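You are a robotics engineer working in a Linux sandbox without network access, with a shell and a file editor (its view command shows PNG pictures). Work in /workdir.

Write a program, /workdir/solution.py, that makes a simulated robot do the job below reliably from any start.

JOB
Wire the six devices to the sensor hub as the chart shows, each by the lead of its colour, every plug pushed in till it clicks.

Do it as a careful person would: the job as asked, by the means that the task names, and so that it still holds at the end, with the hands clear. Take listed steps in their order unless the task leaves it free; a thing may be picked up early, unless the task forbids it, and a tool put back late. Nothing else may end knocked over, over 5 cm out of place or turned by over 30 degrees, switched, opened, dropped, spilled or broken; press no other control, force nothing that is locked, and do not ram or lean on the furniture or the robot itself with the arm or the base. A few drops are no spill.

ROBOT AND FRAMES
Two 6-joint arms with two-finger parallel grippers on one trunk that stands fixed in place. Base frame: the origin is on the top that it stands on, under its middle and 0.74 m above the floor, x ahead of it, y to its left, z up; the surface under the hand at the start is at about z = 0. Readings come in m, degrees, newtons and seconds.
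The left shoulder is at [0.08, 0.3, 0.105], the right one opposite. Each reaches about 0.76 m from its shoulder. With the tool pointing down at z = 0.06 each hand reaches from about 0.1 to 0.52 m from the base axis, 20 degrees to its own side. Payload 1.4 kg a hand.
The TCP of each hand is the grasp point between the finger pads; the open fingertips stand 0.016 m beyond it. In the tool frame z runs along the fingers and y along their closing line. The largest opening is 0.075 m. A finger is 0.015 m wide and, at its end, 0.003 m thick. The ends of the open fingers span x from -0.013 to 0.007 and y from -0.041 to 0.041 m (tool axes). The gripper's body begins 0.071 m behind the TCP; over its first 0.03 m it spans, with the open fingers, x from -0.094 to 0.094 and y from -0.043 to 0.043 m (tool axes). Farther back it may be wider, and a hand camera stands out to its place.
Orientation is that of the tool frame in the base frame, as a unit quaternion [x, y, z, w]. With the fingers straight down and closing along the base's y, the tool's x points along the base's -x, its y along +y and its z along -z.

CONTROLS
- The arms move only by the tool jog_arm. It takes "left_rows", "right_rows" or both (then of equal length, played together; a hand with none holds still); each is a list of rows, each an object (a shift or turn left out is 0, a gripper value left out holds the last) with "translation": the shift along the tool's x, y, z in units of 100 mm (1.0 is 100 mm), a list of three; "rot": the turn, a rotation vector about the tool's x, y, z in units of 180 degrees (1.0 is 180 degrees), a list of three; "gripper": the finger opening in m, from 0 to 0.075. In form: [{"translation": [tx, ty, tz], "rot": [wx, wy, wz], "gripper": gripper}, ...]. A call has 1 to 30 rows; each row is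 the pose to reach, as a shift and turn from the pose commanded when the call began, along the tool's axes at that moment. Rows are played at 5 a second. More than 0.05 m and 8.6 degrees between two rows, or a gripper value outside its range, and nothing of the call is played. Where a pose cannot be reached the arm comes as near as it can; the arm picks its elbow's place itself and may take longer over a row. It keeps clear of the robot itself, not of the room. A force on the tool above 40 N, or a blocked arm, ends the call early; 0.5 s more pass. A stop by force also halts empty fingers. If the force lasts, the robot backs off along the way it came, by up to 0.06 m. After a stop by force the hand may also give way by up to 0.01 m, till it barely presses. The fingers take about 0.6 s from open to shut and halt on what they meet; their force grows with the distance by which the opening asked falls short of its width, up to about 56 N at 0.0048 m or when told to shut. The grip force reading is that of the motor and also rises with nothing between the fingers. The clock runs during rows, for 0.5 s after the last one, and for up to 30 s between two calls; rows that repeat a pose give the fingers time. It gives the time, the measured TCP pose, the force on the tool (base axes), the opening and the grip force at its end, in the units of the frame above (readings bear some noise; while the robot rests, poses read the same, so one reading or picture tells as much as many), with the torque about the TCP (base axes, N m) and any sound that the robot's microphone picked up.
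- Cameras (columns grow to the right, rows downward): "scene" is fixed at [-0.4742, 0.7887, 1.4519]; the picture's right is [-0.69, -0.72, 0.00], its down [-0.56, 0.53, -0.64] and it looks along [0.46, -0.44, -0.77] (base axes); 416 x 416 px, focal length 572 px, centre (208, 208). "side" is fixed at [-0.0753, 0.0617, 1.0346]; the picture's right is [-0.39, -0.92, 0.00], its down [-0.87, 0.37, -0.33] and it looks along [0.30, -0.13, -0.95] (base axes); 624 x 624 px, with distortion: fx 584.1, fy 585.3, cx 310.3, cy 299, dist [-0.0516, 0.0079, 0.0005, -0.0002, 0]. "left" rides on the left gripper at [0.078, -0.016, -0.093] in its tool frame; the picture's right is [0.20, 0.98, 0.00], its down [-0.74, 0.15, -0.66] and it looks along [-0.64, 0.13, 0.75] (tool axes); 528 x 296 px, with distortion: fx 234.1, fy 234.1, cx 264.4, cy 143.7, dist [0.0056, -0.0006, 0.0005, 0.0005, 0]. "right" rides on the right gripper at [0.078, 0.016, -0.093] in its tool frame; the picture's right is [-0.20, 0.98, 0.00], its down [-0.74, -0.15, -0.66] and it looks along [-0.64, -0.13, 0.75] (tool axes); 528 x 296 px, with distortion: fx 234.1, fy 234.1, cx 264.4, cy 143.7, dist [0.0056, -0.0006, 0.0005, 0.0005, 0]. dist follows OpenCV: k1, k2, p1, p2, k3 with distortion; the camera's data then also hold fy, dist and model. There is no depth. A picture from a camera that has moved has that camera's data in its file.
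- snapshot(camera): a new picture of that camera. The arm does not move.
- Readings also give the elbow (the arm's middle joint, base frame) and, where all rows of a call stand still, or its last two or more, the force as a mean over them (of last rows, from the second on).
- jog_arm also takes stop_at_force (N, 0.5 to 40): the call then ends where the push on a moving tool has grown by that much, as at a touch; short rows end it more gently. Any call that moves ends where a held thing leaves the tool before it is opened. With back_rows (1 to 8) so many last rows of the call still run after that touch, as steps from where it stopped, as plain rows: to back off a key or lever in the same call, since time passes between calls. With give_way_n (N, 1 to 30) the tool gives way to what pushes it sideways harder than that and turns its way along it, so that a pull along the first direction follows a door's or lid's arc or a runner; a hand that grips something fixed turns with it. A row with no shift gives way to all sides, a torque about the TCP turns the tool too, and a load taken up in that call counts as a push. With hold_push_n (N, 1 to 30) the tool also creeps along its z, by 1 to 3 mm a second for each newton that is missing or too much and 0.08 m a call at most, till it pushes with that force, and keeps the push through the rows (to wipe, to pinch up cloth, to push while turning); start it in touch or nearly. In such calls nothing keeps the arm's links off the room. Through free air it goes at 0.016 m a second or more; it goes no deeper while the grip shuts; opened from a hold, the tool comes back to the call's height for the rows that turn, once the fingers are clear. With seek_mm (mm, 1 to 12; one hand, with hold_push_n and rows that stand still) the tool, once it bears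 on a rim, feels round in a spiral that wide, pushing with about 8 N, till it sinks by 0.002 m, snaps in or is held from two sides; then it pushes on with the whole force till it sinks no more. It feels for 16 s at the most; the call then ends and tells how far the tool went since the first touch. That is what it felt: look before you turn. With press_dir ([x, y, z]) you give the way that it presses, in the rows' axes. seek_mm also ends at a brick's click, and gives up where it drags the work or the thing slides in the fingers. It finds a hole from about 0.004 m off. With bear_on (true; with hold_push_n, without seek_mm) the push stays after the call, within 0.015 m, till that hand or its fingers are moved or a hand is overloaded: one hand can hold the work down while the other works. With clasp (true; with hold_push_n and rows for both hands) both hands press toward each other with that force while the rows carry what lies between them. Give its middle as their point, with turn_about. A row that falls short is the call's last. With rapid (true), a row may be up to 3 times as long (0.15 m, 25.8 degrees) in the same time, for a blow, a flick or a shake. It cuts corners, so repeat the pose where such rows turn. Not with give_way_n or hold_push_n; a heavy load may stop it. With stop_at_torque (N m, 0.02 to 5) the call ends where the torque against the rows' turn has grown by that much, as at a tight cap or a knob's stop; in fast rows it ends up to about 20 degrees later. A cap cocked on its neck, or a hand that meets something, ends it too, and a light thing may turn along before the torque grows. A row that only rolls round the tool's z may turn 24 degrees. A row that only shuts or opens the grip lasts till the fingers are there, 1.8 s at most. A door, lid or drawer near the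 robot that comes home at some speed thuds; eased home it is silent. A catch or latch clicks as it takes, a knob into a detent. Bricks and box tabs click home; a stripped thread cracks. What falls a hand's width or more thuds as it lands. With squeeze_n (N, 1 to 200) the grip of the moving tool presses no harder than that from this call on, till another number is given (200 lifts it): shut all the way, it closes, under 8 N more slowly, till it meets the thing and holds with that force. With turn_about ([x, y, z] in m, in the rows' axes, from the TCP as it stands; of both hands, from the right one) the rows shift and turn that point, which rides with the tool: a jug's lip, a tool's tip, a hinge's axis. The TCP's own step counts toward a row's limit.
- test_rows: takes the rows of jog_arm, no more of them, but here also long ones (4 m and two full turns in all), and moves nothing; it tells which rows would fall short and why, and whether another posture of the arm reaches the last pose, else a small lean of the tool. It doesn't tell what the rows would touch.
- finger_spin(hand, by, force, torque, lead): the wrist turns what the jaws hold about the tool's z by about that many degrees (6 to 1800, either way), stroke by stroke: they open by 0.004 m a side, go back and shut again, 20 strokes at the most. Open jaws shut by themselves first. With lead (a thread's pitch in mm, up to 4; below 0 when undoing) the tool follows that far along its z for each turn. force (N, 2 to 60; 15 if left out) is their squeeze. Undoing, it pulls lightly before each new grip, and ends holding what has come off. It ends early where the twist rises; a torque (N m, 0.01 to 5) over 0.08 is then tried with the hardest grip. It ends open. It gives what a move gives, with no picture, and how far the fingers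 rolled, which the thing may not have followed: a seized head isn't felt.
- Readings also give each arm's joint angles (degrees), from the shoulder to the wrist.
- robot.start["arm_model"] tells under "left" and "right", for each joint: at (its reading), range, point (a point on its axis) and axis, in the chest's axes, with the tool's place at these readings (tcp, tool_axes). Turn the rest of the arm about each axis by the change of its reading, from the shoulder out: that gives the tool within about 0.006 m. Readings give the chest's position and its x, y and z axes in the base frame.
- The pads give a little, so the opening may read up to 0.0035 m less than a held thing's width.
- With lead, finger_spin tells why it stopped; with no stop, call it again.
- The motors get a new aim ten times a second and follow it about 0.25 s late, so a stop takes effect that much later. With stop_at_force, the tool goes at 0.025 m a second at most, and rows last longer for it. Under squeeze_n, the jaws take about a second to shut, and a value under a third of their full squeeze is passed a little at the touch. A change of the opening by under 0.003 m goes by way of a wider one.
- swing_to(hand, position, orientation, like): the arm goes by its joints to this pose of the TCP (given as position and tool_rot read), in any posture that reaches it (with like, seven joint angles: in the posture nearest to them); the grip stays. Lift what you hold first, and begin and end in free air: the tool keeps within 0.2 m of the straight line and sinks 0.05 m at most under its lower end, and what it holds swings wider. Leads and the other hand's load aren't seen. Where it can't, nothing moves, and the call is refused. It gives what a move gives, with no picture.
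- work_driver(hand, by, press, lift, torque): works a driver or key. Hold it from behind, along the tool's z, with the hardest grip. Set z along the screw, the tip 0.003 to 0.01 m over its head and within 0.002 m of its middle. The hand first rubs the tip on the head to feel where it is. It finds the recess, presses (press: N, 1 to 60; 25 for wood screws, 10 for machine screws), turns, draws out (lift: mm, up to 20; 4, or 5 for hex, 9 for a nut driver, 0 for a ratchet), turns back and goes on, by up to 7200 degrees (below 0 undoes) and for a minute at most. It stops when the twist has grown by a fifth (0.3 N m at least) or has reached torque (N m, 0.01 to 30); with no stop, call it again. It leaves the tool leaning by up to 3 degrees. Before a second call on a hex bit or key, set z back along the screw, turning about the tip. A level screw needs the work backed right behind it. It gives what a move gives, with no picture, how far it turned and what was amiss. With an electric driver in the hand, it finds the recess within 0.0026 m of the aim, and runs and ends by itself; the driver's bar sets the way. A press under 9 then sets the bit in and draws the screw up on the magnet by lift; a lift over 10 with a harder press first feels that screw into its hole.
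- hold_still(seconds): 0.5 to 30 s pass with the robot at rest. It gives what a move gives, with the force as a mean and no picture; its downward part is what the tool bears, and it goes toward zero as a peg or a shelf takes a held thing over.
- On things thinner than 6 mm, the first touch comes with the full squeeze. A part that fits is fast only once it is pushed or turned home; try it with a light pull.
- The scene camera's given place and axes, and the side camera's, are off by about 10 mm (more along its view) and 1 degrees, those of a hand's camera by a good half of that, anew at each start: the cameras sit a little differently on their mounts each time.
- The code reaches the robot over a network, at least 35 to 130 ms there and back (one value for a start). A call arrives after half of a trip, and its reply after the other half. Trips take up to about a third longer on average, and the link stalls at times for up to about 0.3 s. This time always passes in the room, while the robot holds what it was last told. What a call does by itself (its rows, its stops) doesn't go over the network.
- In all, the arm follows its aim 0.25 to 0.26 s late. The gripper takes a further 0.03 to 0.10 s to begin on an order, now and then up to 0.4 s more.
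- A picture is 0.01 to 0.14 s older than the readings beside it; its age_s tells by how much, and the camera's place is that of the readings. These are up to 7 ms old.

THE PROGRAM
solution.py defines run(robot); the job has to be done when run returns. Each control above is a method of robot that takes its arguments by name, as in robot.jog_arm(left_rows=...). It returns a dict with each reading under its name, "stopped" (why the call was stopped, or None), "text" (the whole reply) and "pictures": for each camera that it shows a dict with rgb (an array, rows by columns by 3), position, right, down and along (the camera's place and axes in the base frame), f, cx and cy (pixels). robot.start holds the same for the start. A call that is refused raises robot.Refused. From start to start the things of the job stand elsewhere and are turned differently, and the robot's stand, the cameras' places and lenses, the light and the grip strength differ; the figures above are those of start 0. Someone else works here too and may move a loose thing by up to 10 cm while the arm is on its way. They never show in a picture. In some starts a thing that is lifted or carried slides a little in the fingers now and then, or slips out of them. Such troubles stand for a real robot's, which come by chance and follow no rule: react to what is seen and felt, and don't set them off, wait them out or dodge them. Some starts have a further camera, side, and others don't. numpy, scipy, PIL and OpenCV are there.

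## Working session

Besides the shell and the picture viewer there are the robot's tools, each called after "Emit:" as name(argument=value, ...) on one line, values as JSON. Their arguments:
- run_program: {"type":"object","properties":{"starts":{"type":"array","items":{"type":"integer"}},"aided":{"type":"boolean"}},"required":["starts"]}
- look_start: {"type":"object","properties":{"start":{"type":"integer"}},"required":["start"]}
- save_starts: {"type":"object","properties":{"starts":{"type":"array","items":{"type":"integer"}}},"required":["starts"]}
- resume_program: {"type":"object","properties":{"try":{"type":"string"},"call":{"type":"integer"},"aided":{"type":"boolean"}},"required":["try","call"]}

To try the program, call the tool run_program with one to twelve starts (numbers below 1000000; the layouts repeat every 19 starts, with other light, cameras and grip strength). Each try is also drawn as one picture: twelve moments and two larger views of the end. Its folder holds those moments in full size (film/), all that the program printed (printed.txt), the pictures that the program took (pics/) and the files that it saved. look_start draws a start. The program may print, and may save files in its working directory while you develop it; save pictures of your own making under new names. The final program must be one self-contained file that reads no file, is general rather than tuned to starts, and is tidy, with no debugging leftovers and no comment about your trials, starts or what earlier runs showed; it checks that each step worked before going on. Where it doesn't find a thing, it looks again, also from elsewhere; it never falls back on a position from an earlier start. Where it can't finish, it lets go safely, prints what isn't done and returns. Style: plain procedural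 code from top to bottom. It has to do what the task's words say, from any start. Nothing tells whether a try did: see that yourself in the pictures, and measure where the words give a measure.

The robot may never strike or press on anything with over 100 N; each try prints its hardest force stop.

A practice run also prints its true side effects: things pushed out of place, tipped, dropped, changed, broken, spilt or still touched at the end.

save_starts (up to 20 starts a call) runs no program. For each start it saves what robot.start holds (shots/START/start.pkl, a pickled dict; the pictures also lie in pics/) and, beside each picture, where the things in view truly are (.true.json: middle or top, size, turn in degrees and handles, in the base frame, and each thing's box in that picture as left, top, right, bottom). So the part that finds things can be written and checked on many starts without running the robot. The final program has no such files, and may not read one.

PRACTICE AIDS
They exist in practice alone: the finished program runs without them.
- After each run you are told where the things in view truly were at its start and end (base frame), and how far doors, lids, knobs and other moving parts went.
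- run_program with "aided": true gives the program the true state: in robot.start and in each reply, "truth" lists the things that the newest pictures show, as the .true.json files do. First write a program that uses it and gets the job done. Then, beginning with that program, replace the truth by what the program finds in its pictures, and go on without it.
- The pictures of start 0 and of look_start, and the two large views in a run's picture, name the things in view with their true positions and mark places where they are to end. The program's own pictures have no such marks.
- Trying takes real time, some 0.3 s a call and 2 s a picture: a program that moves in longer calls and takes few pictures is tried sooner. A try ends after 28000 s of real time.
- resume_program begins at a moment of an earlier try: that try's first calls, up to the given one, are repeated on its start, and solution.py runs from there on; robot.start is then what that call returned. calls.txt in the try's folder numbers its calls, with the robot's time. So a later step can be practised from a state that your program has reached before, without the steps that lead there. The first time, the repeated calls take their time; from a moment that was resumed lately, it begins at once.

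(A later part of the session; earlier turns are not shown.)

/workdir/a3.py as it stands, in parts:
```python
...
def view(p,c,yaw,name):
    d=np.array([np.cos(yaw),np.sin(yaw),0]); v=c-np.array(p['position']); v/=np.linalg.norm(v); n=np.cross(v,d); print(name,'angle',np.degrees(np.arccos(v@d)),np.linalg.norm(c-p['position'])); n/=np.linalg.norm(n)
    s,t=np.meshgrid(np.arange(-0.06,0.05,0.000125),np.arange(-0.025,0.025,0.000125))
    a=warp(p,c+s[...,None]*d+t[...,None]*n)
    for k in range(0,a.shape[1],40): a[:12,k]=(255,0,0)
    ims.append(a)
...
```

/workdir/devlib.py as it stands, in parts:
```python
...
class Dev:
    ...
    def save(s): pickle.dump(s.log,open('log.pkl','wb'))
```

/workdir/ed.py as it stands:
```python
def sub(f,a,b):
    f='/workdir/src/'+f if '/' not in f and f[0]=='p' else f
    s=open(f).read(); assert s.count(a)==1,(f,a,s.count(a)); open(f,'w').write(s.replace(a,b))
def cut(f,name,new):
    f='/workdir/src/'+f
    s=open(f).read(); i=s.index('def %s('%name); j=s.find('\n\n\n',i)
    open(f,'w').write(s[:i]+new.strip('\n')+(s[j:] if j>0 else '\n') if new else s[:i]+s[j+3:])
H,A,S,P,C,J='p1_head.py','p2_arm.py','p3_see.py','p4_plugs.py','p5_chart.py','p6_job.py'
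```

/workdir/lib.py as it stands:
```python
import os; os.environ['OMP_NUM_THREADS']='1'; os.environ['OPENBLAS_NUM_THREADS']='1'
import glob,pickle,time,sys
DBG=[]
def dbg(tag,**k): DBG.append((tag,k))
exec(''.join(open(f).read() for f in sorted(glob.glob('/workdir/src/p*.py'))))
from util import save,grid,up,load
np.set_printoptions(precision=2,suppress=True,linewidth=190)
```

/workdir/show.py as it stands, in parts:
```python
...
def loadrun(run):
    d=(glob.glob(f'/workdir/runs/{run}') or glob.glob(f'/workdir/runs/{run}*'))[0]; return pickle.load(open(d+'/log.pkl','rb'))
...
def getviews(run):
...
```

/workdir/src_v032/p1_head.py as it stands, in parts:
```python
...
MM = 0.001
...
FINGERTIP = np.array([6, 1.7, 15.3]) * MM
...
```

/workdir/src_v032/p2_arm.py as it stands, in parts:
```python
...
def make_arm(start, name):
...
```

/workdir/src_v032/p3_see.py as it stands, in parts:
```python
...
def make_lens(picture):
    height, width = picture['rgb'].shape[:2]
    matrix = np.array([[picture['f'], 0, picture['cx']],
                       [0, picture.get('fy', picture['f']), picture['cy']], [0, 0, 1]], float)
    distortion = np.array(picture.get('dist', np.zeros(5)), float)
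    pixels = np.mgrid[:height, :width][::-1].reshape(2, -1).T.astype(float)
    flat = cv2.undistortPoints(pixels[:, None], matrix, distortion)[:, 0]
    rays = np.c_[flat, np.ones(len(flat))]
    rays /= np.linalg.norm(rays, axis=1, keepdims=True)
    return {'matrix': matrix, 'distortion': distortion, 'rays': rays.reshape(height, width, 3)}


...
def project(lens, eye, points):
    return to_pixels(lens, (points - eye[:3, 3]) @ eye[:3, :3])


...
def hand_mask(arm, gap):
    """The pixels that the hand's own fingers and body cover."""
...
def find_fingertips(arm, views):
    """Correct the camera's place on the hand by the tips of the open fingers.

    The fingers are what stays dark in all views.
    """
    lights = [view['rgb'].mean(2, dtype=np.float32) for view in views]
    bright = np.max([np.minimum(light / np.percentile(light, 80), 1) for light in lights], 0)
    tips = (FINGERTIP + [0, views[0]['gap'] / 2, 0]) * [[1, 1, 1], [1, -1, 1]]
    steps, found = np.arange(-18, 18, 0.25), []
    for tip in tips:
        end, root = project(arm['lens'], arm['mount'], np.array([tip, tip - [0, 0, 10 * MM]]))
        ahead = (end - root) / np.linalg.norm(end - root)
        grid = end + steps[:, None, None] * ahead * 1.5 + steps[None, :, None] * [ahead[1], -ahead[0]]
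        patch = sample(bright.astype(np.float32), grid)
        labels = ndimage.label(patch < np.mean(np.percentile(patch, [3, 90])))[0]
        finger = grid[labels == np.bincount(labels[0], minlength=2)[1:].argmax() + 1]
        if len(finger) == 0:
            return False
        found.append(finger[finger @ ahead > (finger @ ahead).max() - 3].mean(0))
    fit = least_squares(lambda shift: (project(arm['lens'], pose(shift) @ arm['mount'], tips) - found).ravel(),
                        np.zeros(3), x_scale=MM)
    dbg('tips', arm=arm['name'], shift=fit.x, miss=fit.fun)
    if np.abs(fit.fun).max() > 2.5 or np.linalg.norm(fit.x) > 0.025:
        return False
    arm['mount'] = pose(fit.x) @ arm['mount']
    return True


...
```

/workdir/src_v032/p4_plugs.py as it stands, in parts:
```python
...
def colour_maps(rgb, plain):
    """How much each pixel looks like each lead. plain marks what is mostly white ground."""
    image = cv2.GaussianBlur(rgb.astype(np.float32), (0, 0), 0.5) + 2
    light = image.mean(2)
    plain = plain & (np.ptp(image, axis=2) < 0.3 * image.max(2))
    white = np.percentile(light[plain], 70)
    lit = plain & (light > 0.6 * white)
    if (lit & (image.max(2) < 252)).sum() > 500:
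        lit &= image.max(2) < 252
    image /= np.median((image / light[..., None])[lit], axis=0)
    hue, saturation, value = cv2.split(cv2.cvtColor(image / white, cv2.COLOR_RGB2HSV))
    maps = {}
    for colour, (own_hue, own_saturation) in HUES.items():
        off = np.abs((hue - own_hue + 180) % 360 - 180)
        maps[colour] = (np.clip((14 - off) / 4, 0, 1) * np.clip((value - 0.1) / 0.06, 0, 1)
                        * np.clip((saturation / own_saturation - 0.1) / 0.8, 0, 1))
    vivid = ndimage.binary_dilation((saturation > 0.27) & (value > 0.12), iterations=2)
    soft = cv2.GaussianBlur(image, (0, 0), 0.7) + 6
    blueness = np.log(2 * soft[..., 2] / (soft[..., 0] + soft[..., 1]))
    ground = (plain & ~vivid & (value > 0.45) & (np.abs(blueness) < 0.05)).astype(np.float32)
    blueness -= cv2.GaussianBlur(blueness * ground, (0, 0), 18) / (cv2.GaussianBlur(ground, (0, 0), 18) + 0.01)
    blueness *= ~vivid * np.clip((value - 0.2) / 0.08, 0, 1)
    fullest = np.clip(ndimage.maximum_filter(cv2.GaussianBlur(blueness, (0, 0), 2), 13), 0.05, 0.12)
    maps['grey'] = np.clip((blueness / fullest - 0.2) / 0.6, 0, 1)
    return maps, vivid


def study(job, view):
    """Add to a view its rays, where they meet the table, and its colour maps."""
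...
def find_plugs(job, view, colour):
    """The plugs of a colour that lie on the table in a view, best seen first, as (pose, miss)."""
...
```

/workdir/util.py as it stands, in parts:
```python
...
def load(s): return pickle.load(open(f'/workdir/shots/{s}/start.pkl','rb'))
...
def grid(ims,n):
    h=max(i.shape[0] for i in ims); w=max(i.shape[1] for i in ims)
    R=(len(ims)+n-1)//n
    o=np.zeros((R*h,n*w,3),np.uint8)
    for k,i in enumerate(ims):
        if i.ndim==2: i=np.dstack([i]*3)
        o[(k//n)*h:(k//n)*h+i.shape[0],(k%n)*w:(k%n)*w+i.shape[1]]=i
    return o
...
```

```bash
cd /workdir && cat show.py | head -70; python3 show.py 032_start43 0 60 reply | cut -c1-220 | head -70
```

```text
"""show.py RUN [from to]: digest of a dev log"""
from lib import *
def loadrun(run):
    d=(glob.glob(f'/workdir/runs/{run}') or glob.glob(f'/workdir/runs/{run}*'))[0]; return pickle.load(open(d+'/log.pkl','rb'))
def P(T): return '%.0f,%.0f,%.1f y%.0f p%.0f'%(*(T[:3,3]*1e3),yaw_of(T)/DEG,np.arcsin(T[2,0])/DEG)
def tr(truth,col,T):
    ts=[t for t in truth or [] if t['name']==col+' plug']
    if not ts: return ''
    t=min(ts,key=lambda t:np.linalg.norm(t['centre']-T[:3,3])); return ' err %s y%.0f tilt%s'%(((T[:3,3]-t['centre'])*1e3).round(1),(yaw_of(T)/DEG-t['yaw'])%180-90,t['tilt'])
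def digest(run,t0=0,t1=1e9,skip=('move','reply','look','sockets','extra')):
    L,st,job=loadrun(run); col=''; n=-1
    for tag,t,c,d,truth in L:
        if tag=='look': n+=1
        col=d.get('colour',col)
        if not t0<=t<=t1: continue
        if tag=='reply':
            ex={k[:60]:str(v)[:60] for k,v in d['extra'].items() if not k.startswith('stop') and not (k=='heard' and v=='snap')}
            if d['stopped'] or ex: print('%.0f'%t,c,'REPLY',(d['stopped'] or '')[:85],ex or '',d['left_ft_force'] if d['stopped'] else '',d['right_ft_force'] if d['stopped'] else '')
        if tag=='stopped':
            if not d['why']: print('%.0f'%t,c,'OUT OF REACH',d['text'][-150:])
            continue
        if tag in skip: continue
        h='%.0f c%d v%d %s'%(t,c,n,tag)
        if tag=='move': print(h,d['arm'][0],(d['goal'][:3,3]*1e3).round(),'off',(d['off'][:3]*1e3).round(1),(d['off'][3:]/DEG).round(1),'rest',d['rest'],'T' if d['touching'] else '')
        elif tag=='sockets': print(h,{int(k):tuple((v[1:]*1e3).round(1).tolist()) for k,v in d['offsets'].items()},(d['rail'][:2]*1e3).round(1))
        elif tag=='search': print(h,col,[P(p)+' m%.2f'%m+tr(truth,col,p) for p,m in d['plugs']])
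        elif tag in('hover','joint'): print(h,P(d['plug']),'m%.2f'%d['miss'],tr(truth,col,d['plug']))
        elif tag=='held': print(h,(d['held'][:3,3]*1e3).round(1),'p%.1f'%(np.arctan2(d['held'][2,0],-d['held'][0,0])/DEG),'y%.1f'%(d['held'][1,0]/DEG),'m%.2f'%d['miss'],tr(truth,col,d['plug']))
        elif tag=='lined': print(h,d['socket'],((d['tip']-d['target'])*1e3).round(1),'roll',d['roll'],tr(truth,col,d['plug']))
        elif tag=='push': print(h,d['force'],(d['tip']*1e3).round(1),d['heard'].strip())
        elif tag=='choice': print(h,col,d['socket'],P(d['plug']))
        elif tag=='tips': print(h,d['arm'],(d['shift']*1e3).round(1),d['miss'].round(1))
        elif tag=='grip': print(h,d['gap'],d['ok'])
        elif tag=='no path': print(h,(d['goal'][:3,3]*1e3).round())
        else: print(h,{k:(v.round(3).tolist() if isinstance(v,np.ndarray) else v) for k,v in d.items()})
def getviews(run):
    L,st,job=loadrun(run); V=[]
    for tag,t,c,d,truth in L:
        if tag=='look':
            arm=dict(job['arms'][d['arm']],errors=d['errors'],mount=d['mount'])
            V.append(dict(arm=arm,rgb=cv2.imdecode(np.frombuffer(d['png'],np.uint8),1),tool=d['tool'],twists=d['twists'],gap=d['gap'],rail=d['rail'],truth=truth,t=t,fits=[],hand=hand_mask(arm,d['gap'])))
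        elif V and tag in('hover','held'): V[-1]['fits'].append((tag,d))
        elif V and tag=='search': V[-1]['fits']+=[(tag,dict(plug=p,miss=m,colour=d['colour'])) for p,m in d['plugs']]
    return V,job
def draw(v,k='',f=1.0,crop=None):
    im=v['rgb'].copy(); im=up(im,f) if f!=1 else im
    for tag,d in v['fits']:
        e=(project(v['arm']['lens'],eye_of(v),placed(d['plug'],[[-0.014,0,0],[0.025,0,0]]))+0.5)*f-0.5
        cv2.arrowedLine(im,tuple(e[0].round().astype(int)),tuple(e[1].round().astype(int)),(255,0,0),1)
    if crop: im=im[int(crop[1]*f):int(crop[3]*f),int(crop[0]*f):int(crop[2]*f)]
    im=np.ascontiguousarray(im[::-1,::-1]); cv2.putText(im,str(k),(3,14),0,0.5,(0,255,255),1); return im
if __name__=='__main__':
    a=sys.argv
    if len(a)>2 and a[2]=='v':
        V,job=getviews(a[1]); save('t',grid([draw(V[int(k)],k) for k in a[3:]],2 if len(a)<9 else 3))
    elif len(a)>4: digest(a[1],float(a[2]),float(a[3]),skip=a[4].split(','))
    else: digest(a[1],*map(float,a[2:4]))
1 c1 v-1 move l [280. 340. 180.] off [-1.  -0.5 -1. ] [-0.   0.3  0.5] rest 0 
3 c2 v-1 move r [ 280. -340.  180.] off [ 0.7 -0.3 -0.4] [-0.2  0.1 -0.6] rest 0 
5 c3 v-1 move r [ 280. -100.  160.] off [-1.5 -0.  -0.7] [-0.   0.4  0.1] rest 3 
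5 c4 v0 look {'now': [0.895, -0.168, 1.884, 1.018, 2.029, 0.797], 'errors': [0.0, 0.0, 0.0, 0.0, 0.0, 0.0, 0.0, 0.0, 0.0, 0.0, 0.0, 0.0, 0.0, 0.0, 0.0, 0.0, 0.0, 0.0, 0.0, 0.0, 0.0, 0.0], 'mount': [[-0.204, -0.739, -0.64
5 c4 v0 sockets {1: (-0.1, -0.0), 2: (0.1, -0.1), 3: (-0.1, 0.1), 4: (-0.0, -0.0), 5: (-0.1, -0.0), 6: (0.0, 0.1), 7: (-0.0, 0.0), 8: (-0.0, -0.1)} [498.9 -60.8]
8 c5 v0 move r [ 329. -111.  160.] off [ 0.1 -0.4 -0.2] [-0.1 -0.1 -0.3] rest 3 
8 c6 v1 look {'now': [0.873, -0.218, 2.064, 0.653, 2.242, 0.602], 'errors': [-0.011, -0.629, -0.119, -0.71, 0.23, 0.382, -0.286, -0.063, -0.233, -0.048, -0.336, -0.295, -0.716, 0.41, -0.176, 0.239, 0.254, -0.37, -0.007, 
8 c6 v1 sockets {5: (0.1, -0.1), 6: (0.0, 0.1), 7: (0.1, 0.1), 8: (0.0, 0.0), 11: (-0.1, -0.0)} [498.8 -61.5]
11 c7 v1 move r [399. -62.  75.] off [ 1.  -1.4  1.3] [ 0.1 -0.4  0.1] rest 3 
11 c8 v2 look {'now': [0.599, 0.125, 2.02, 0.329, 1.69, 0.64], 'errors': [-0.053, -0.651, -0.172, -0.906, 0.465, 0.575, -0.042, 0.433, 0.351, 0.405, 0.068, -0.241, -0.671, 0.754, 0.09, -0.408, 0.469, -0.44, 0.117, -0.639
11 c8 v2 sockets {3: (-0.3, 0.0), 4: (-0.0, 0.0), 5: (0.2, -0.0), 6: (0.4, -0.1), 9: (-0.2, -0.1)} [495.  -55.8]
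14 c9 v2 move r [ 345. -196.   75.] off [-0.3  1.2  0.3] [0.2 0.1 0.1] rest 3 
14 c10 v3 look {'now': [0.553, -0.044, 2.109, 0.805, 2.157, 0.967], 'errors': [-0.075, -0.982, 0.129, -1.222, 0.048, 0.114, -0.662, 0.516, -0.066, 1.521, 0.244, -0.533, -1.284, 0.294, 0.383, -1.153, -0.036, -0.852, 0.087
14 c10 v3 sockets {6: (0.0, -0.1), 7: (-0.0, -0.1), 8: (0.0, -0.0), 9: (-0.7, -0.1)} [491.8 -61.7]
17 c11 v3 move r [ 392. -282.   75.] off [ 0.1 -1.1 -0.4] [-0.4 -0.2 -0.2] rest 3 
17 c12 v4 look {'now': [0.103, -0.123, 2.276, 0.357, 1.636, 0.039], 'errors': [-0.412, 0.303, -0.494, -1.642, -0.04, 0.688, -1.185, 0.375, 1.143, 1.013, -0.203, -0.937, -0.537, 0.454, 0.631, -1.756, -0.607, 0.106, 0.213,
17 c12 v4 sockets {6: (-0.1, -0.1), 7: (-0.0, -0.1), 8: (0.2, -0.1), 10: (0.0, 0.1), 11: (0.2, 0.1)} [490.5 -58.8]
20 c13 v4 move r [ 371. -399.   75.] off [ 0.9 -0.6  0.2] [-0.  -0.2  0.1] rest 3 
20 c14 v5 look {'now': [-0.412, -0.042, 2.172, 0.578, 1.073, -0.762], 'errors': [-0.467, 0.416, -0.476, -1.617, -0.343, 0.768, -0.82, 0.197, 1.03, 0.882, 0.027, -1.122, 0.03, 1.122, 0.931, -1.717, -0.696, -0.196, 0.865, 
20 c14 v5 sockets {5: (-0.3, -0.2), 6: (-0.4, -0.1), 7: (-0.1, 0.0), 8: (-0.1, -0.0), 10: (0.1, 0.2)} [489.2 -53.8]
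23 c15 v5 move r [ 339. -404.  140.] off [0.3 0.8 0.8] [0.1 0.2 0.2] rest 3 
23 c16 v6 look {'now': [-0.3, 0.183, 1.609, 1.321, 1.549, -0.336], 'errors': [-0.168, 0.125, -0.146, -1.525, -0.125, 0.746, -0.148, -0.16, 0.528, 0.669, 0.368, -1.175, 0.104, 1.273, 1.323, -2.189, -0.399, 0.189, 0.577, -
23 c16 v6 sockets {8: (0.1, 0.0), 9: (0.0, 0.1), 11: (0.3, 1.0)} [490.2 -53.5]
26 c17 v6 move r [ 340. -164.  140.] off [-0.8  0.3 -0. ] [ 0.2  0.1 -0.3] rest 3 
26 c18 v7 look {'now': [0.426, 0.245, 1.534, 1.337, 1.612, 0.391], 'errors': [-0.355, 0.195, -0.433, -1.276, -0.107, 0.744, -0.1, -0.26, 0.564, 0.737, 0.114, -0.972, 0.008, 1.314, 1.359, -2.041, -0.425, 0.254, 0.658, -0.
26 c18 v7 sockets {3: (-0.7, 0.5), 4: (-0.6, 0.6), 8: (0.2, 1.2)} [491.8 -54.5]
26 c18 v7 tips right [6.4 1.8 7.4] [-1.1 -6.8  1.2  7.4]
29 c19 v7 move r [ 280. -100.  160.] off [0.3 0.  0. ] [-0.   0.2  0. ] rest 3 
29 c20 v8 look {'now': [0.875, -0.143, 1.9, 1.011, 2.038, 0.731], 'errors': [-0.541, 0.261, -0.482, -1.265, -0.082, 0.732, -0.032, -0.384, 0.57, 0.736, -0.072, -0.971, 0.021, 1.371, 1.602, -1.999, -0.235, 0.131, 0.351, -
29 c20 v8 sockets {2: (-0.2, 0.8), 3: (0.0, 0.7), 4: (-0.2, 0.4), 5: (-0.3, 0.4), 6: (-0.2, 0.2), 7: (0.1, 0.2), 8: (-0.1, 0.2)} [492.4 -56.1]
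32 c21 v8 move r [ 322. -106.  160.] off [-0.8 -0.3 -0.3] [-0.1  0.1 -0. ] rest 3 
32 c22 v9 look {'now': [0.894, -0.259, 2.149, 0.559, 2.276, 0.572], 'errors': [-0.607, 0.272, -0.446, -1.314, -0.09, 0.716, 0.012, -0.4, 0.56, 0.719, -0.056, -1.081, 0.106, 1.406, 1.673, -1.988, -0.283, 0.209, 0.26, -0.3
32 c22 v9 sockets {6: (1.8, -1.1), 7: (1.5, -0.9), 8: (1.0, -0.7), 9: (0.3, -0.4), 10: (0.3, -0.1), 11: (0.5, 0.3)} [493.  -57.5]
35 c23 v9 move r [393. -57.  75.] off [ 0.8 -1.4 -1.4] [-0.3 -0.2 -0.3] rest 3 
35 c24 v10 look {'now': [0.635, 0.121, 2.11, 0.213, 1.739, 0.65], 'errors': [-0.667, 0.32, -0.297, -1.433, -0.046, 0.644, -0.017, -0.469, 0.515, 0.53, -0.025, -1.013, 0.105, 1.301, 1.609, -2.222, -0.084, 0.19, -0.088, -0
35 c24 v10 sockets {2: (-0.3, 0.1), 3: (-0.1, 0.1), 4: (-0.0, 0.1), 5: (0.0, 0.0), 6: (0.3, 0.1), 9: (0.1, -0.0), 10: (0.1, -0.1)} [492.9 -57.1]
38 c25 v10 move r [ 343. -197.   75.] off [0.9 1.1 1.6] [ 0.4 -0.4  0. ] rest 3 
38 c26 v11 look {'now': [0.554, -0.101, 2.212, 0.694, 2.17, 0.913], 'errors': [-0.603, 0.407, -0.183, -1.581, -0.038, 0.659, -0.058, -0.489, 0.513, 0.522, 0.016, -1.084, 0.3, 1.415, 1.647, -2.216, -0.022, 0.055, -0.159, 
38 c26 v11 sockets {7: (0.9, -0.5), 8: (0.7, -0.4), 9: (0.1, -0.3)} [492.6 -57.9]
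41 c27 v11 move r [ 393. -278.   75.] off [-1.4 -0.5 -1.3] [-0.1  0.5  0.1] rest 3 
41 c28 v12 look {'now': [0.112, -0.115, 2.286, 0.334, 1.639, 0.037], 'errors': [-0.648, 0.406, -0.148, -1.651, -0.015, 0.664, -0.076, -0.351, 0.458, 0.517, -0.049, -1.036, 0.407, 1.375, 1.598, -2.175, 0.008, 0.149, -0.20
41 c28 v12 sockets {6: (0.7, 0.2), 7: (0.5, 0.1), 8: (0.4, 0.1), 9: (0.0, 0.1), 11: (0.3, 0.1)} [492.4 -57.3]
44 c29 v12 move r [ 372. -397.   75.] off [ 2.4 -0.9  0.2] [-0.3 -0.4 -0.1] rest 3 
44 c30 v13 look {'now': [-0.397, -0.032, 2.177, 0.531, 1.073, -0.749], 'errors': [-0.645, 0.456, -0.194, -1.664, -0.017, 0.707, -0.062, -0.285, 0.418, 0.494, -0.031, -1.054, 0.469, 1.448, 1.676, -2.176, 0.043, 0.124, -0.
44 c30 v13 sockets {6: (0.2, -0.1), 7: (-0.1, 0.1), 8: (-0.2, 0.1), 10: (-0.1, 0.1)} [492.1 -55.6]
47 c31 v13 move r [ 342. -406.  140.] off [-1.7  0.8  1. ] [0.2 0.1 0.1] rest 3 
47 c32 v14 look {'now': [-0.295, 0.189, 1.602, 1.309, 1.549, -0.343], 'errors': [-0.529, 0.454, -0.168, -1.672, -0.008, 0.704, -0.076, -0.295, 0.427, 0.504, 0.055, -1.02, 0.485, 1.436, 1.645, -2.175, 0.078, 0.184, -0.18,
47 c32 v14 sockets {8: (-0.2, 0.2), 9: (-0.1, 0.4)} [492.2 -55.5]
50 c33 v14 move r [ 342. -165.  140.] off [ 0.2  0.7 -1. ] [0.1 0.2 0.1] rest 3 
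50 c34 v15 look {'now': [0.423, 0.249, 1.534, 1.328, 1.616, 0.37], 'errors': [-0.556, 0.457, -0.186, -1.659, -0.007, 0.704, -0.081, -0.301, 0.44, 0.51, 0.023, -0.968, 0.477, 1.44, 1.644, -2.159, 0.081, 0.192, -0.139, -0.
50 c34 v15 sockets {3: (-1.3, 0.4), 4: (-1.0, 0.4), 8: (-0.1, 0.5), 9: (0.1, 0.7)} [492.9 -56. ]
50 c34 v15 tips right [ 3.2 -0.7 11.7] [-1.2 -7.   1.3  7.6]
```

```bash
cd /workdir && python3 show.py 032_start43 v 0 2 4 6 7 9 && cp v/t.png v/t43.png && python3 show.py 032_start45 v 75 80 84 90 100 106 && cp v/t.png v/t45.png
```

```text
(no output)
```

View /workdir/v/t43.png

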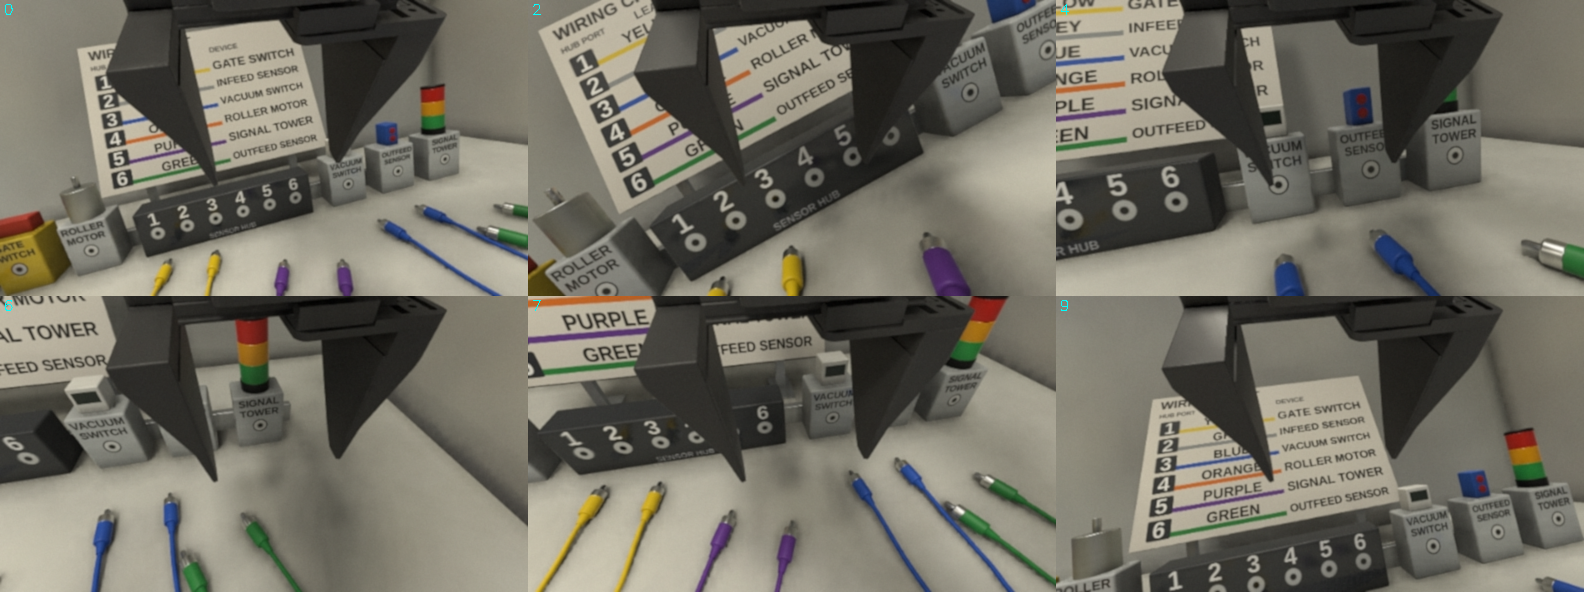

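View /workdir/v/t45.png

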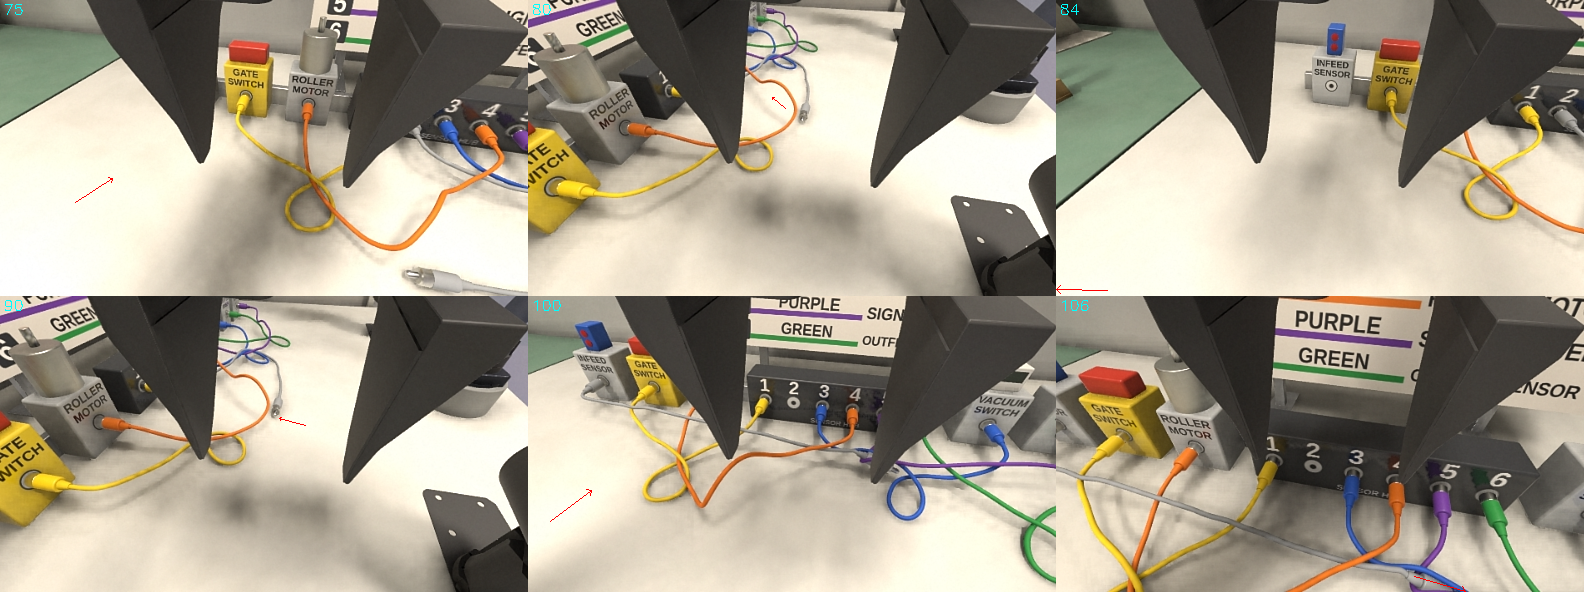

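```bash
cd /workdir && cat > t16.py <<'E'
from show import *
V,job=getviews('032_start43')
L,st,_=loadrun('032_start43')
arm=make_arm(st,'right')
views=V[:8]
lights=[view['rgb'].mean(2,dtype=np.float32) for view in views]
bright=np.max([np.minimum(l/np.percentile(l,80),1) for l in lights],0)
tips=(FINGERTIP+[0,views[0]['gap']/2,0])*[[1,1,1],[1,-1,1]]
px=project(arm['lens'],arm['mount'],tips); print(px, views[0]['gap'])
im=np.dstack([bright*255]*3).astype(np.uint8)
im2=V[6]['rgb'].copy()
for i in (im,im2):
  for p in px: cv2.circle(i,tuple(p.round().astype(int)),2,(255,0,0),-1)
save('t',np.vstack([up(im[60:200,130:400],4),up(im2[60:200,130:400],4)]))
print([ (t['name'],t['centre']) for t in V[0]['truth']][:16])
V,job=getviews('032_start45')
v=V[75]; r=v['rgb'][::-1,::-1]
print(r[190,20:260:12]); print(r[278,400:500:8])
E
python3 t16.py
```

```text
[[334.92  99.73]
 [193.05 124.63]] 0.0751
[('grey lead', [0.215, 0.187, 0.003]), ('grey plug', [0.339, 0.214, 0.007]), ('grey plug', [0.336, 0.15, 0.007]), ('yellow lead', [0.291, 0.04, 0.003]), ('yellow plug', [0.417, 0.054, 0.007]), ('yellow plug', [0.407, -0.01, 0.007]), ('orange lead', [0.292, 0.327, 0.003]), ('orange plug', [0.409, 0.376, 0.007]), ('orange plug', [0.418, 0.313, 0.007]), ('blue lead', [0.258, -0.283, 0.003]), ('blue plug', [0.375, -0.236, 0.007]), ('blue plug', [0.383, -0.3, 0.007]), ('green lead', [0.218, -0.405, 0.003]), ('green plug', [0.316, -0.325, 0.007]), ('green plug', [0.343, -0.383, 0.007]), ('purple lead', [0.228, -0.066, 0.003])]
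[[253 253 239]
 [255 255 242]
 [255 255 243]
 [255 255 240]
 [254 255 237]
 [255 254 239]
 [255 255 241]
 [255 255 239]
 [255 255 240]
 [255 254 239]
 [252 253 236]
 [255 255 235]
 [255 255 232]
 [255 254 229]
 [255 247 224]
 [244 232 210]
 [217 206 187]
 [197 187 169]
 [194 183 164]
 [176 165 147]]
[[255 255 237]
 [194 185 167]
 [161 154 139]
 [147 141 130]
 [141 135 126]
 [213 209 200]
 [208 204 196]
 [202 196 188]
 [255 253 230]
 [255 254 233]
 [255 255 241]
 [255 255 248]
 [255 255 253]]
```

View /workdir/v/t.png

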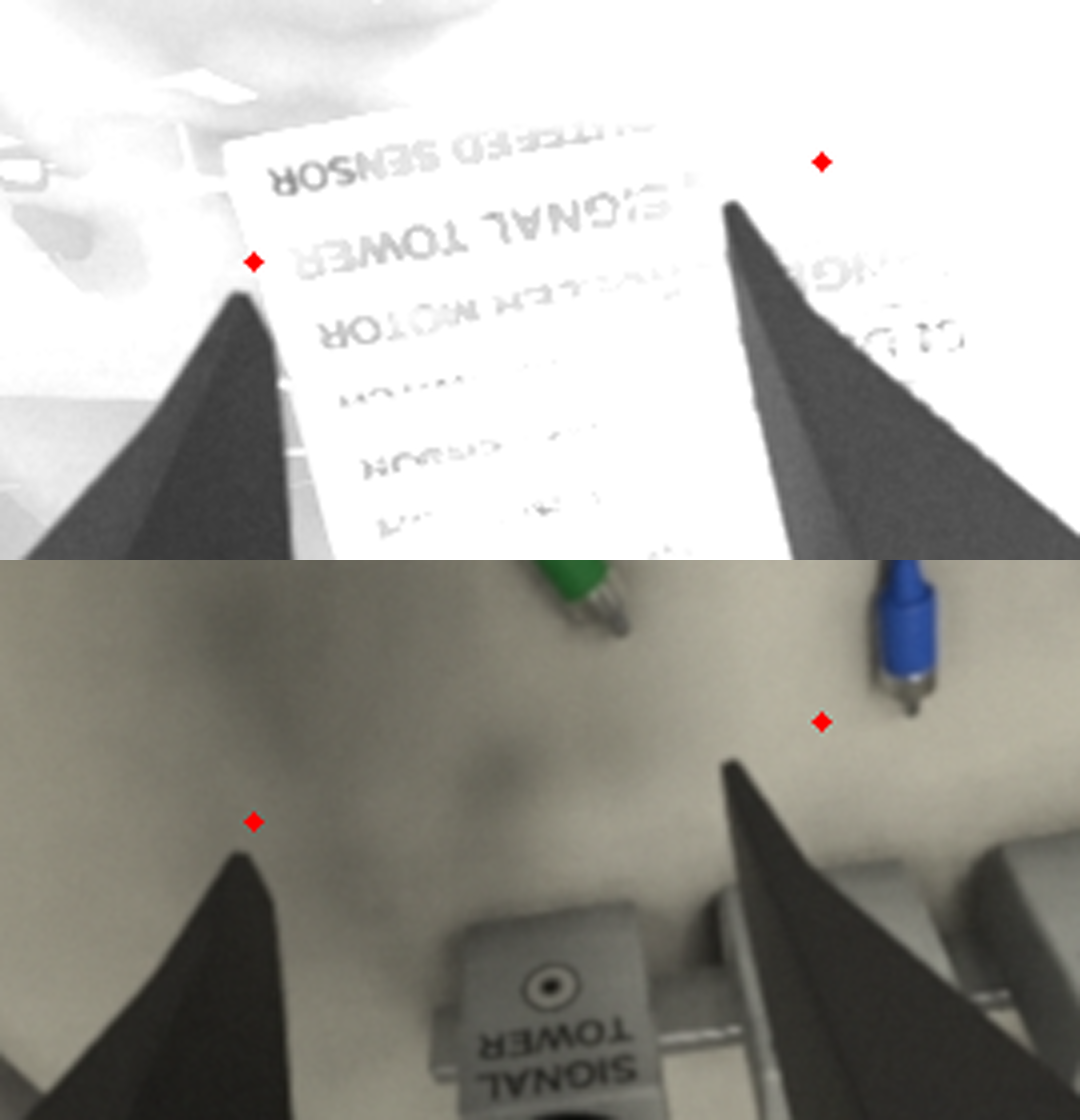

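```bash
cd /workdir && cat > e7.py <<'E'
from ed import *
sub(S,"steps, found = np.arange(-18, 18, 0.25), []","steps, found = np.arange(-38, 38, 0.25), []")
sub(S,"grid = end + steps[:, None, None] * ahead * 1.5 + steps","grid = end + steps[:, None, None] * ahead * 1.25 + steps")
sub(S,"np.percentile(patch, [3, 90])","np.percentile(patch, [1, 90])")
sub(S,"np.linalg.norm(fit.x) > 0.025","np.linalg.norm(fit.x) > 0.04")
E
python3 e7.py; cat > t17.py <<'E'
from show import *
for d in sorted(glob.glob('runs/03[12]_*')+glob.glob('runs/028_*')):
    run=d.split('/')[1]
    V,job=getviews(run); L,st,_=loadrun(run); out=[]
    for name in ('right','left'):
        arm=make_arm(st,name); views=[v for v in V if v['arm']['name']==name][:8]
        if not views: continue
        DBG.clear(); ok=find_fingertips(arm,views); k=DBG[-1][1]
        old=[e[3] for e in L if e[0]=='tips' and e[3]['arm']==name][0]
        out.append('%s %s m%.1f d%.1f'%(ok,(k['shift']/MM).round(1),np.abs(k['miss']).max(),np.linalg.norm(k['shift']-old['shift'])/MM))
    print(run,*out)
E
python3 t17.py
```

```text
028_start17 True [-8.3 -1.7  5.9] m0.4 d0.0 True [-1.6 -5.4  3.7] m0.1 d0.0
028_start18 True [-2.6 -0.5  9.8] m0.3 d0.0 True [-5.8 -3.7  7. ] m1.0 d0.1
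028_start19 True [-0.1  4.9 -6.2] m0.1 d0.1 True [-6.9 -3.4  3.4] m0.1 d0.1
028_start20 True [ 11.5  -0.1 -10.4] m0.1 d0.0 True [ 6.   1.7 -9. ] m0.1 d0.2
028_start21 True [1.1 1.1 9. ] m0.5 d0.1 True [-1.5 -0.1  1.7] m0.8 d0.0
028_start22 True [ 1.8 -0.8  6.8] m0.6 d0.0 True [-6.1 -2.1  9.9] m0.7 d0.1
028_start25 True [-1.1  2.5 -7.4] m0.0 d0.1 True [-7.6 -2.4  5.7] m0.7 d0.0
028_start27 True [-4.2 -1.7  5.5] m0.3 d0.0 True [-1.1 -6.2  1. ] m0.3 d0.1
028_start29 True [ 8.6 -3.9 -0.6] m0.3 d0.1 True [-3.7  5.2 -0.8] m1.0 d0.1
028_start31 True [-0.8  0.5 -3.4] m0.4 d0.1 True [ 9.7 -0.7 -6. ] m0.5 d0.1
028_start32 True [ 9.   1.5 -6.3] m0.2 d0.1 False [5.5 1.2 8.4] m23.6 d11.5
028_start35 True [ 1.2 -1.2 -1.1] m0.1 d0.1 True [10.5 -1.6 -4.6] m0.3 d0.1
031_start23 True [11.6  2.5 -5.5] m0.7 d0.1 True [-0.3 -1.5  8.4] m0.4 d0.1
031_start24 True [ 5.3 -1.3 -2.4] m0.9 d0.1 True [12.4  0.6 -2.2] m0.5 d0.1
031_start26 True [-9.   0.2  7.8] m0.2 d0.0 True [ 7.  -0.6 -9.9] m1.2 d0.1
031_start28 True [ 3.  -3.7 -1.8] m0.3 d0.1 True [9.4 1.7 1.7] m0.3 d0.2
031_start30 True [  7.6  -1.8 -15.8] m0.5 d0.1 True [-5.9 -6.4 -0.8] m0.0 d0.4
031_start33 True [ 5.7  4.2 -0.9] m0.4 d0.0 True [ 7.   6.3 -5.4] m0.7 d0.4
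031_start34 True [-2.6  5.8  0.3] m0.3 d0.1 True [0.2 0.9 3.4] m1.1 d0.1
031_start36 True [ 11.    7.6 -10. ] m0.3 d2.0 True [ 4.9  1.3 -7.2] m0.3 d0.0
031_start37 True [ 2.5 -0.1 -5.4] m0.0 d0.0 True [ 4.8 -2.6  0. ] m0.5 d0.0
031_start38 True [ 7.3  0.6 -3.2] m0.9 d0.1 True [-9.5  4.   6.5] m0.6 d0.1
031_start39 True [0.  5.3 2.3] m0.1 d0.1 True [-2.8  0.2 -3.9] m0.4 d0.1
031_start40 True [ 5.1 -5.9  5.7] m0.8 d0.1 True [ 4.5 -7.  -2.2] m0.1 d0.1
032_start26 True [-9.   0.2  7.8] m0.2 d0.0 True [  7.1  -0.7 -10. ] m1.3 d0.1
032_start30 True [  7.7  -1.8 -15.9] m0.4 d0.1 True [-5.9 -6.4 -0.8] m0.0 d0.4
032_start39 True [-0.   5.3  2.3] m0.2 d0.1 True [-2.9  0.2 -3.8] m0.4 d0.0
032_start41 True [ 1.2 -0.8  4.9] m1.0 d0.1 True [ 2.6  4.2 -0.4] m0.2 d0.1
032_start42 True [10.1  8.1 -5. ] m0.0 d2.6 True [-4.1 -1.5  1. ] m0.1 d0.0
032_start43 True [ 13.7  10.7 -11.6] m1.0 d22.2
032_start44 True [  3.8 -11.5   3.3] m0.3 d1.7 True [11.6 -6.4 -9.6] m0.4 d0.9
032_start45 True [-1.   1.   4.3] m0.2 d0.1 True [2.1 6.6 7.5] m0.0 d0.1
032_start46 True [ 2.7 -5.5  2.8] m0.5 d0.1 True [3.5 5.5 0.4] m0.3 d0.0
032_start47 True [-9.9 -1.2  5.9] m0.5 d0.1 True [-4.5 -3.7  7.6] m0.9 d0.0
032_start48 True [-5.9 -1.9  3.6] m0.1 d0.1 True [4.3 3.1 6.3] m1.1 d0.0
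032_start49 True [1.3 1.3 0.6] m0.5 d0.1 True [-6.7  3.3 -2.3] m0.2 d0.1
```

```bash
cd /workdir && cat > t16.py <<'E'
from show import *
ims=[]
for run,name in (('028_start32','left'),('032_start45','left'),('031_start36','right'),('032_start44','left')):
    V,job=getviews(run); L,st,_=loadrun(run)
    arm=make_arm(st,name); views=[v for v in V if v['arm']['name']==name][:8]
    lights=[view['rgb'].mean(2,dtype=np.float32) for view in views]
    bright=np.max([np.minimum(l/np.percentile(l,80),1) for l in lights],0)
    tips=(FINGERTIP+[0,views[0]['gap']/2,0])*[[1,1,1],[1,-1,1]]
    px=project(arm['lens'],arm['mount'],tips)
    im=np.dstack([bright*255]*3).astype(np.uint8)
    for p in px: cv2.circle(im,tuple(p.round().astype(int)),2,(255,0,0),-1)
    ims.append(up(im[40:200,130:400],2))
save('t',grid(ims,2))
E
python3 t16.py
```

```text
(no output)
```

View /workdir/v/t.png

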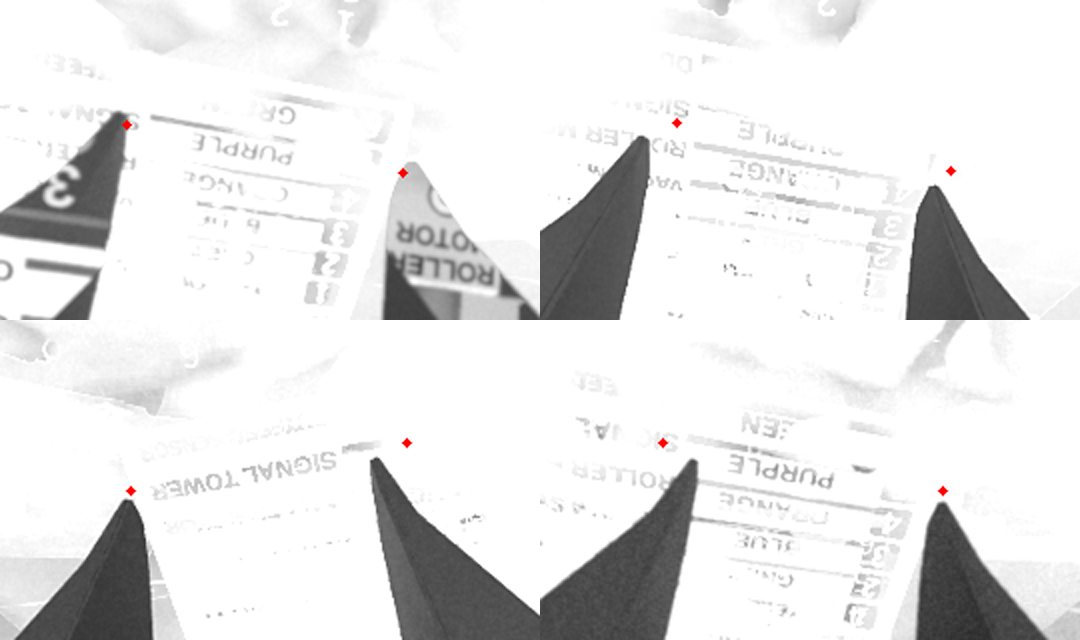

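```bash
cd /workdir && cat > t18.py <<'E'
# collect views from above in which grey was searched
from show import *
data=[]
for d in sorted(glob.glob('runs/03[12]_*')+glob.glob('runs/02[68]_*')):
    run=d.split('/')[1]
    V,end=getviews(run); L,st,_=loadrun(run); n=-1; C=[(t,blob) for tag,t,c,blob in pickle.load(open(d+'/check.pkl','rb')) if tag=='checkpoint']
    ks=[]
    for tag,t,c,k,truth in L:
        if tag=='look': n+=1
        if tag=='search' and k['colour']=='grey': ks.append(n)
    if len(ks)>25: ks=ks[:10]+ks[10::max(1,len(ks)//15)]
    for k in ks:
        v=V[k]; job=pickle.loads([b for t,b in C if t<=v['t']][-1])[0]
        lens=dict(v['arm']['lens']); lens.pop('rays'); 
        data.append(dict(run=run,k=k,rgb=cv2.imencode('.png',v['rgb'])[1],arm=dict(v['arm'],lens=lens),tool=v['tool'],twists=v['twists'],gap=v['gap'],truth=v['truth'],job=dict(rail=v['rail'],filled=job['filled'])))
pickle.dump(data,open('t18.pkl','wb')); print(len(data))
E
python3 t18.py
cat > t19.py <<'E'
# score the grey detector
from show import *
from multiprocessing import Pool
data=pickle.load(open('t18.pkl','rb'))
LENS={}
def getview(d):
    key=d['run'],d['arm']['name']
    if key not in LENS:
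        m=d['arm']['lens']['matrix']; LENS[key]=make_lens(dict(rgb=np.zeros((296,528)),f=m[0,0],fy=m[1,1],cx=m[0,2],cy=m[1,2],dist=d['arm']['lens']['distortion']))
    arm=dict(d['arm'],lens=LENS[key])
    return study(d['job'],dict(arm=arm,rgb=cv2.imdecode(d['rgb'],1),tool=d['tool'],twists=d['twists'],gap=d['gap'],hand=hand_mask(arm,d['gap']),fits=[]))
def one(i):
    d=data[i]; v=getview(d); fits=find_plugs(d['job'],v,'grey')
    ts=[t for t in d['truth'] if t['name']=='grey plug' and t['centre'][2]<0.028]
    res=[]
    for p,m in fits:
        e=min([np.linalg.norm((p[:3,3]-t['centre'])[:2]) for t in ts],default=9)
        res.append((m,e,p))
    vis=[]
    for t in ts:
        px=project(v['arm']['lens'],v['eye'],np.array(t['centre'])).round().astype(int)
        if 25<px[0]<503 and 20<px[1]<276 and v['table'][px[1],px[0]]:
            vis.append((min([m for p,m in fits if np.linalg.norm((p[:3,3]-t['centre'])[:2])<0.018],default=9),t['centre']))
    return res,vis
if __name__=='__main__':
    with Pool(2) as p: R=p.map(one,range(len(data)),8)
    pickle.dump(R,open('t19.pkl','wb'))
    F=np.array([(m,e) for r,_ in R for m,e,_ in r]); T=np.array([m for _,v in R for m,_ in v])
    for lo,hi in ((0,.1),(.1,.2),(.2,.33)):
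        s=(F[:,0]>=lo)&(F[:,0]<hi); print('miss',lo,hi,'true',(F[s,1]<0.018).sum(),'false',(F[s,1]>=0.018).sum())
    print('visible',len(T),'good',(T<0.2).sum(),'poor',((T>=0.2)&(T<1)).sum(),'missed',(T>1).sum())
    import collections
    print('false',collections.Counter(data[i]['run'][1:].replace('_start',':') for i,(r,_) in enumerate(R) for m,e,_ in r if e>=0.018).most_common(12))
    print('missed',collections.Counter(data[i]['run'][1:].replace('_start',':') for i,(_,v) in enumerate(R) for m,_ in v if m>0.2).most_common(12))
E
time python3 t19.py
```

```text
258
miss 0 0.1 true 182 false 0
miss 0.1 0.2 true 37 false 11
miss 0.2 0.33 true 19 false 23
visible 259 good 214 poor 19 missed 26
false [('32:45', 27), ('31:26', 4), ('28:21', 1), ('28:27', 1), ('32:44', 1)]
missed [('28:35', 13), ('26:3', 9), ('32:45', 7), ('31:26', 4), ('26:16', 2), ('28:32', 2), ('32:42', 2), ('32:47', 2), ('28:19', 1), ('28:21', 1), ('28:27', 1), ('32:26', 1)]
real	0m34.639s
user	1m6.101s
sys	0m1.280s
```

```bash
cd /workdir && cat > e8.py <<'E'
from ed import *
sub(P,"""    plain = plain & (np.ptp(image, axis=2) < 0.3 * image.max(2))
""","""    glare = image.max(2) > 251
    plain = plain & (np.ptp(image, axis=2) < 0.3 * image.max(2))
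""")
sub(P,"""    if (lit & (image.max(2) < 252)).sum() > 500:
        lit &= image.max(2) < 252
""","""    if (lit & ~glare).sum() > 500:
        lit &= ~glare
""")
sub(P,"ground = (plain & ~vivid & (value","ground = (plain & ~vivid & ~glare & (value")
sub(P,"blueness *= ~vivid * np.clip","blueness *= (~vivid & ~glare) * np.clip")
E
python3 e8.py; python3 t19.py
cat > t20.py <<'E'
from t19 import *
R=pickle.load(open('t19.pkl','rb')); ims=[]; seen={}
for i,(r,vis) in enumerate(R):
    bad=[('F',p[:3,3],m) for m,e,p in r if e>=0.018]+[('M',np.array(c),m) for m,c in vis if m>0.2]
    for kind,c,m in bad:
        key=data[i]['run'],kind,tuple((c[:2]/0.03).round())
        if key in seen: continue
        seen[key]=1; v=getview(data[i]); x,y=project(v['arm']['lens'],v['eye'],c).round().astype(int)
        a=np.pad(v['rgb'],((60,60),(60,60),(0,0))); b=np.pad(np.dstack([v['maps']['grey']*255]*3).astype(np.uint8),((60,60),(60,60),(0,0)))
        x=np.clip(x,0,527); y=np.clip(y,0,295)
        im=np.ascontiguousarray(up(np.hstack([k[y+15:y+105,x+15:x+105][::-1,::-1] for k in (a,b)]),1.7))
        cv2.putText(im,'%s %s v%d %.2f'%(kind,data[i]['run'][1:].replace('_start',':'),data[i]['k'],m),(3,14),0,0.5,(255,0,0),1); ims.append(im)
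print(len(ims)); save('t',grid(ims[:35],5))
E
python3 t20.py
```

```text
miss 0 0.1 true 183 false 0
miss 0.1 0.2 true 38 false 1
miss 0.2 0.33 true 19 false 6
visible 259 good 215 poor 19 missed 25
false [('31:26', 4), ('28:21', 1), ('28:27', 1), ('32:44', 1)]
missed [('28:35', 13), ('26:3', 9), ('32:45', 6), ('31:26', 4), ('26:16', 2), ('28:32', 2), ('32:42', 2), ('32:47', 2), ('28:19', 1), ('28:21', 1), ('28:27', 1), ('32:26', 1)]
30
```

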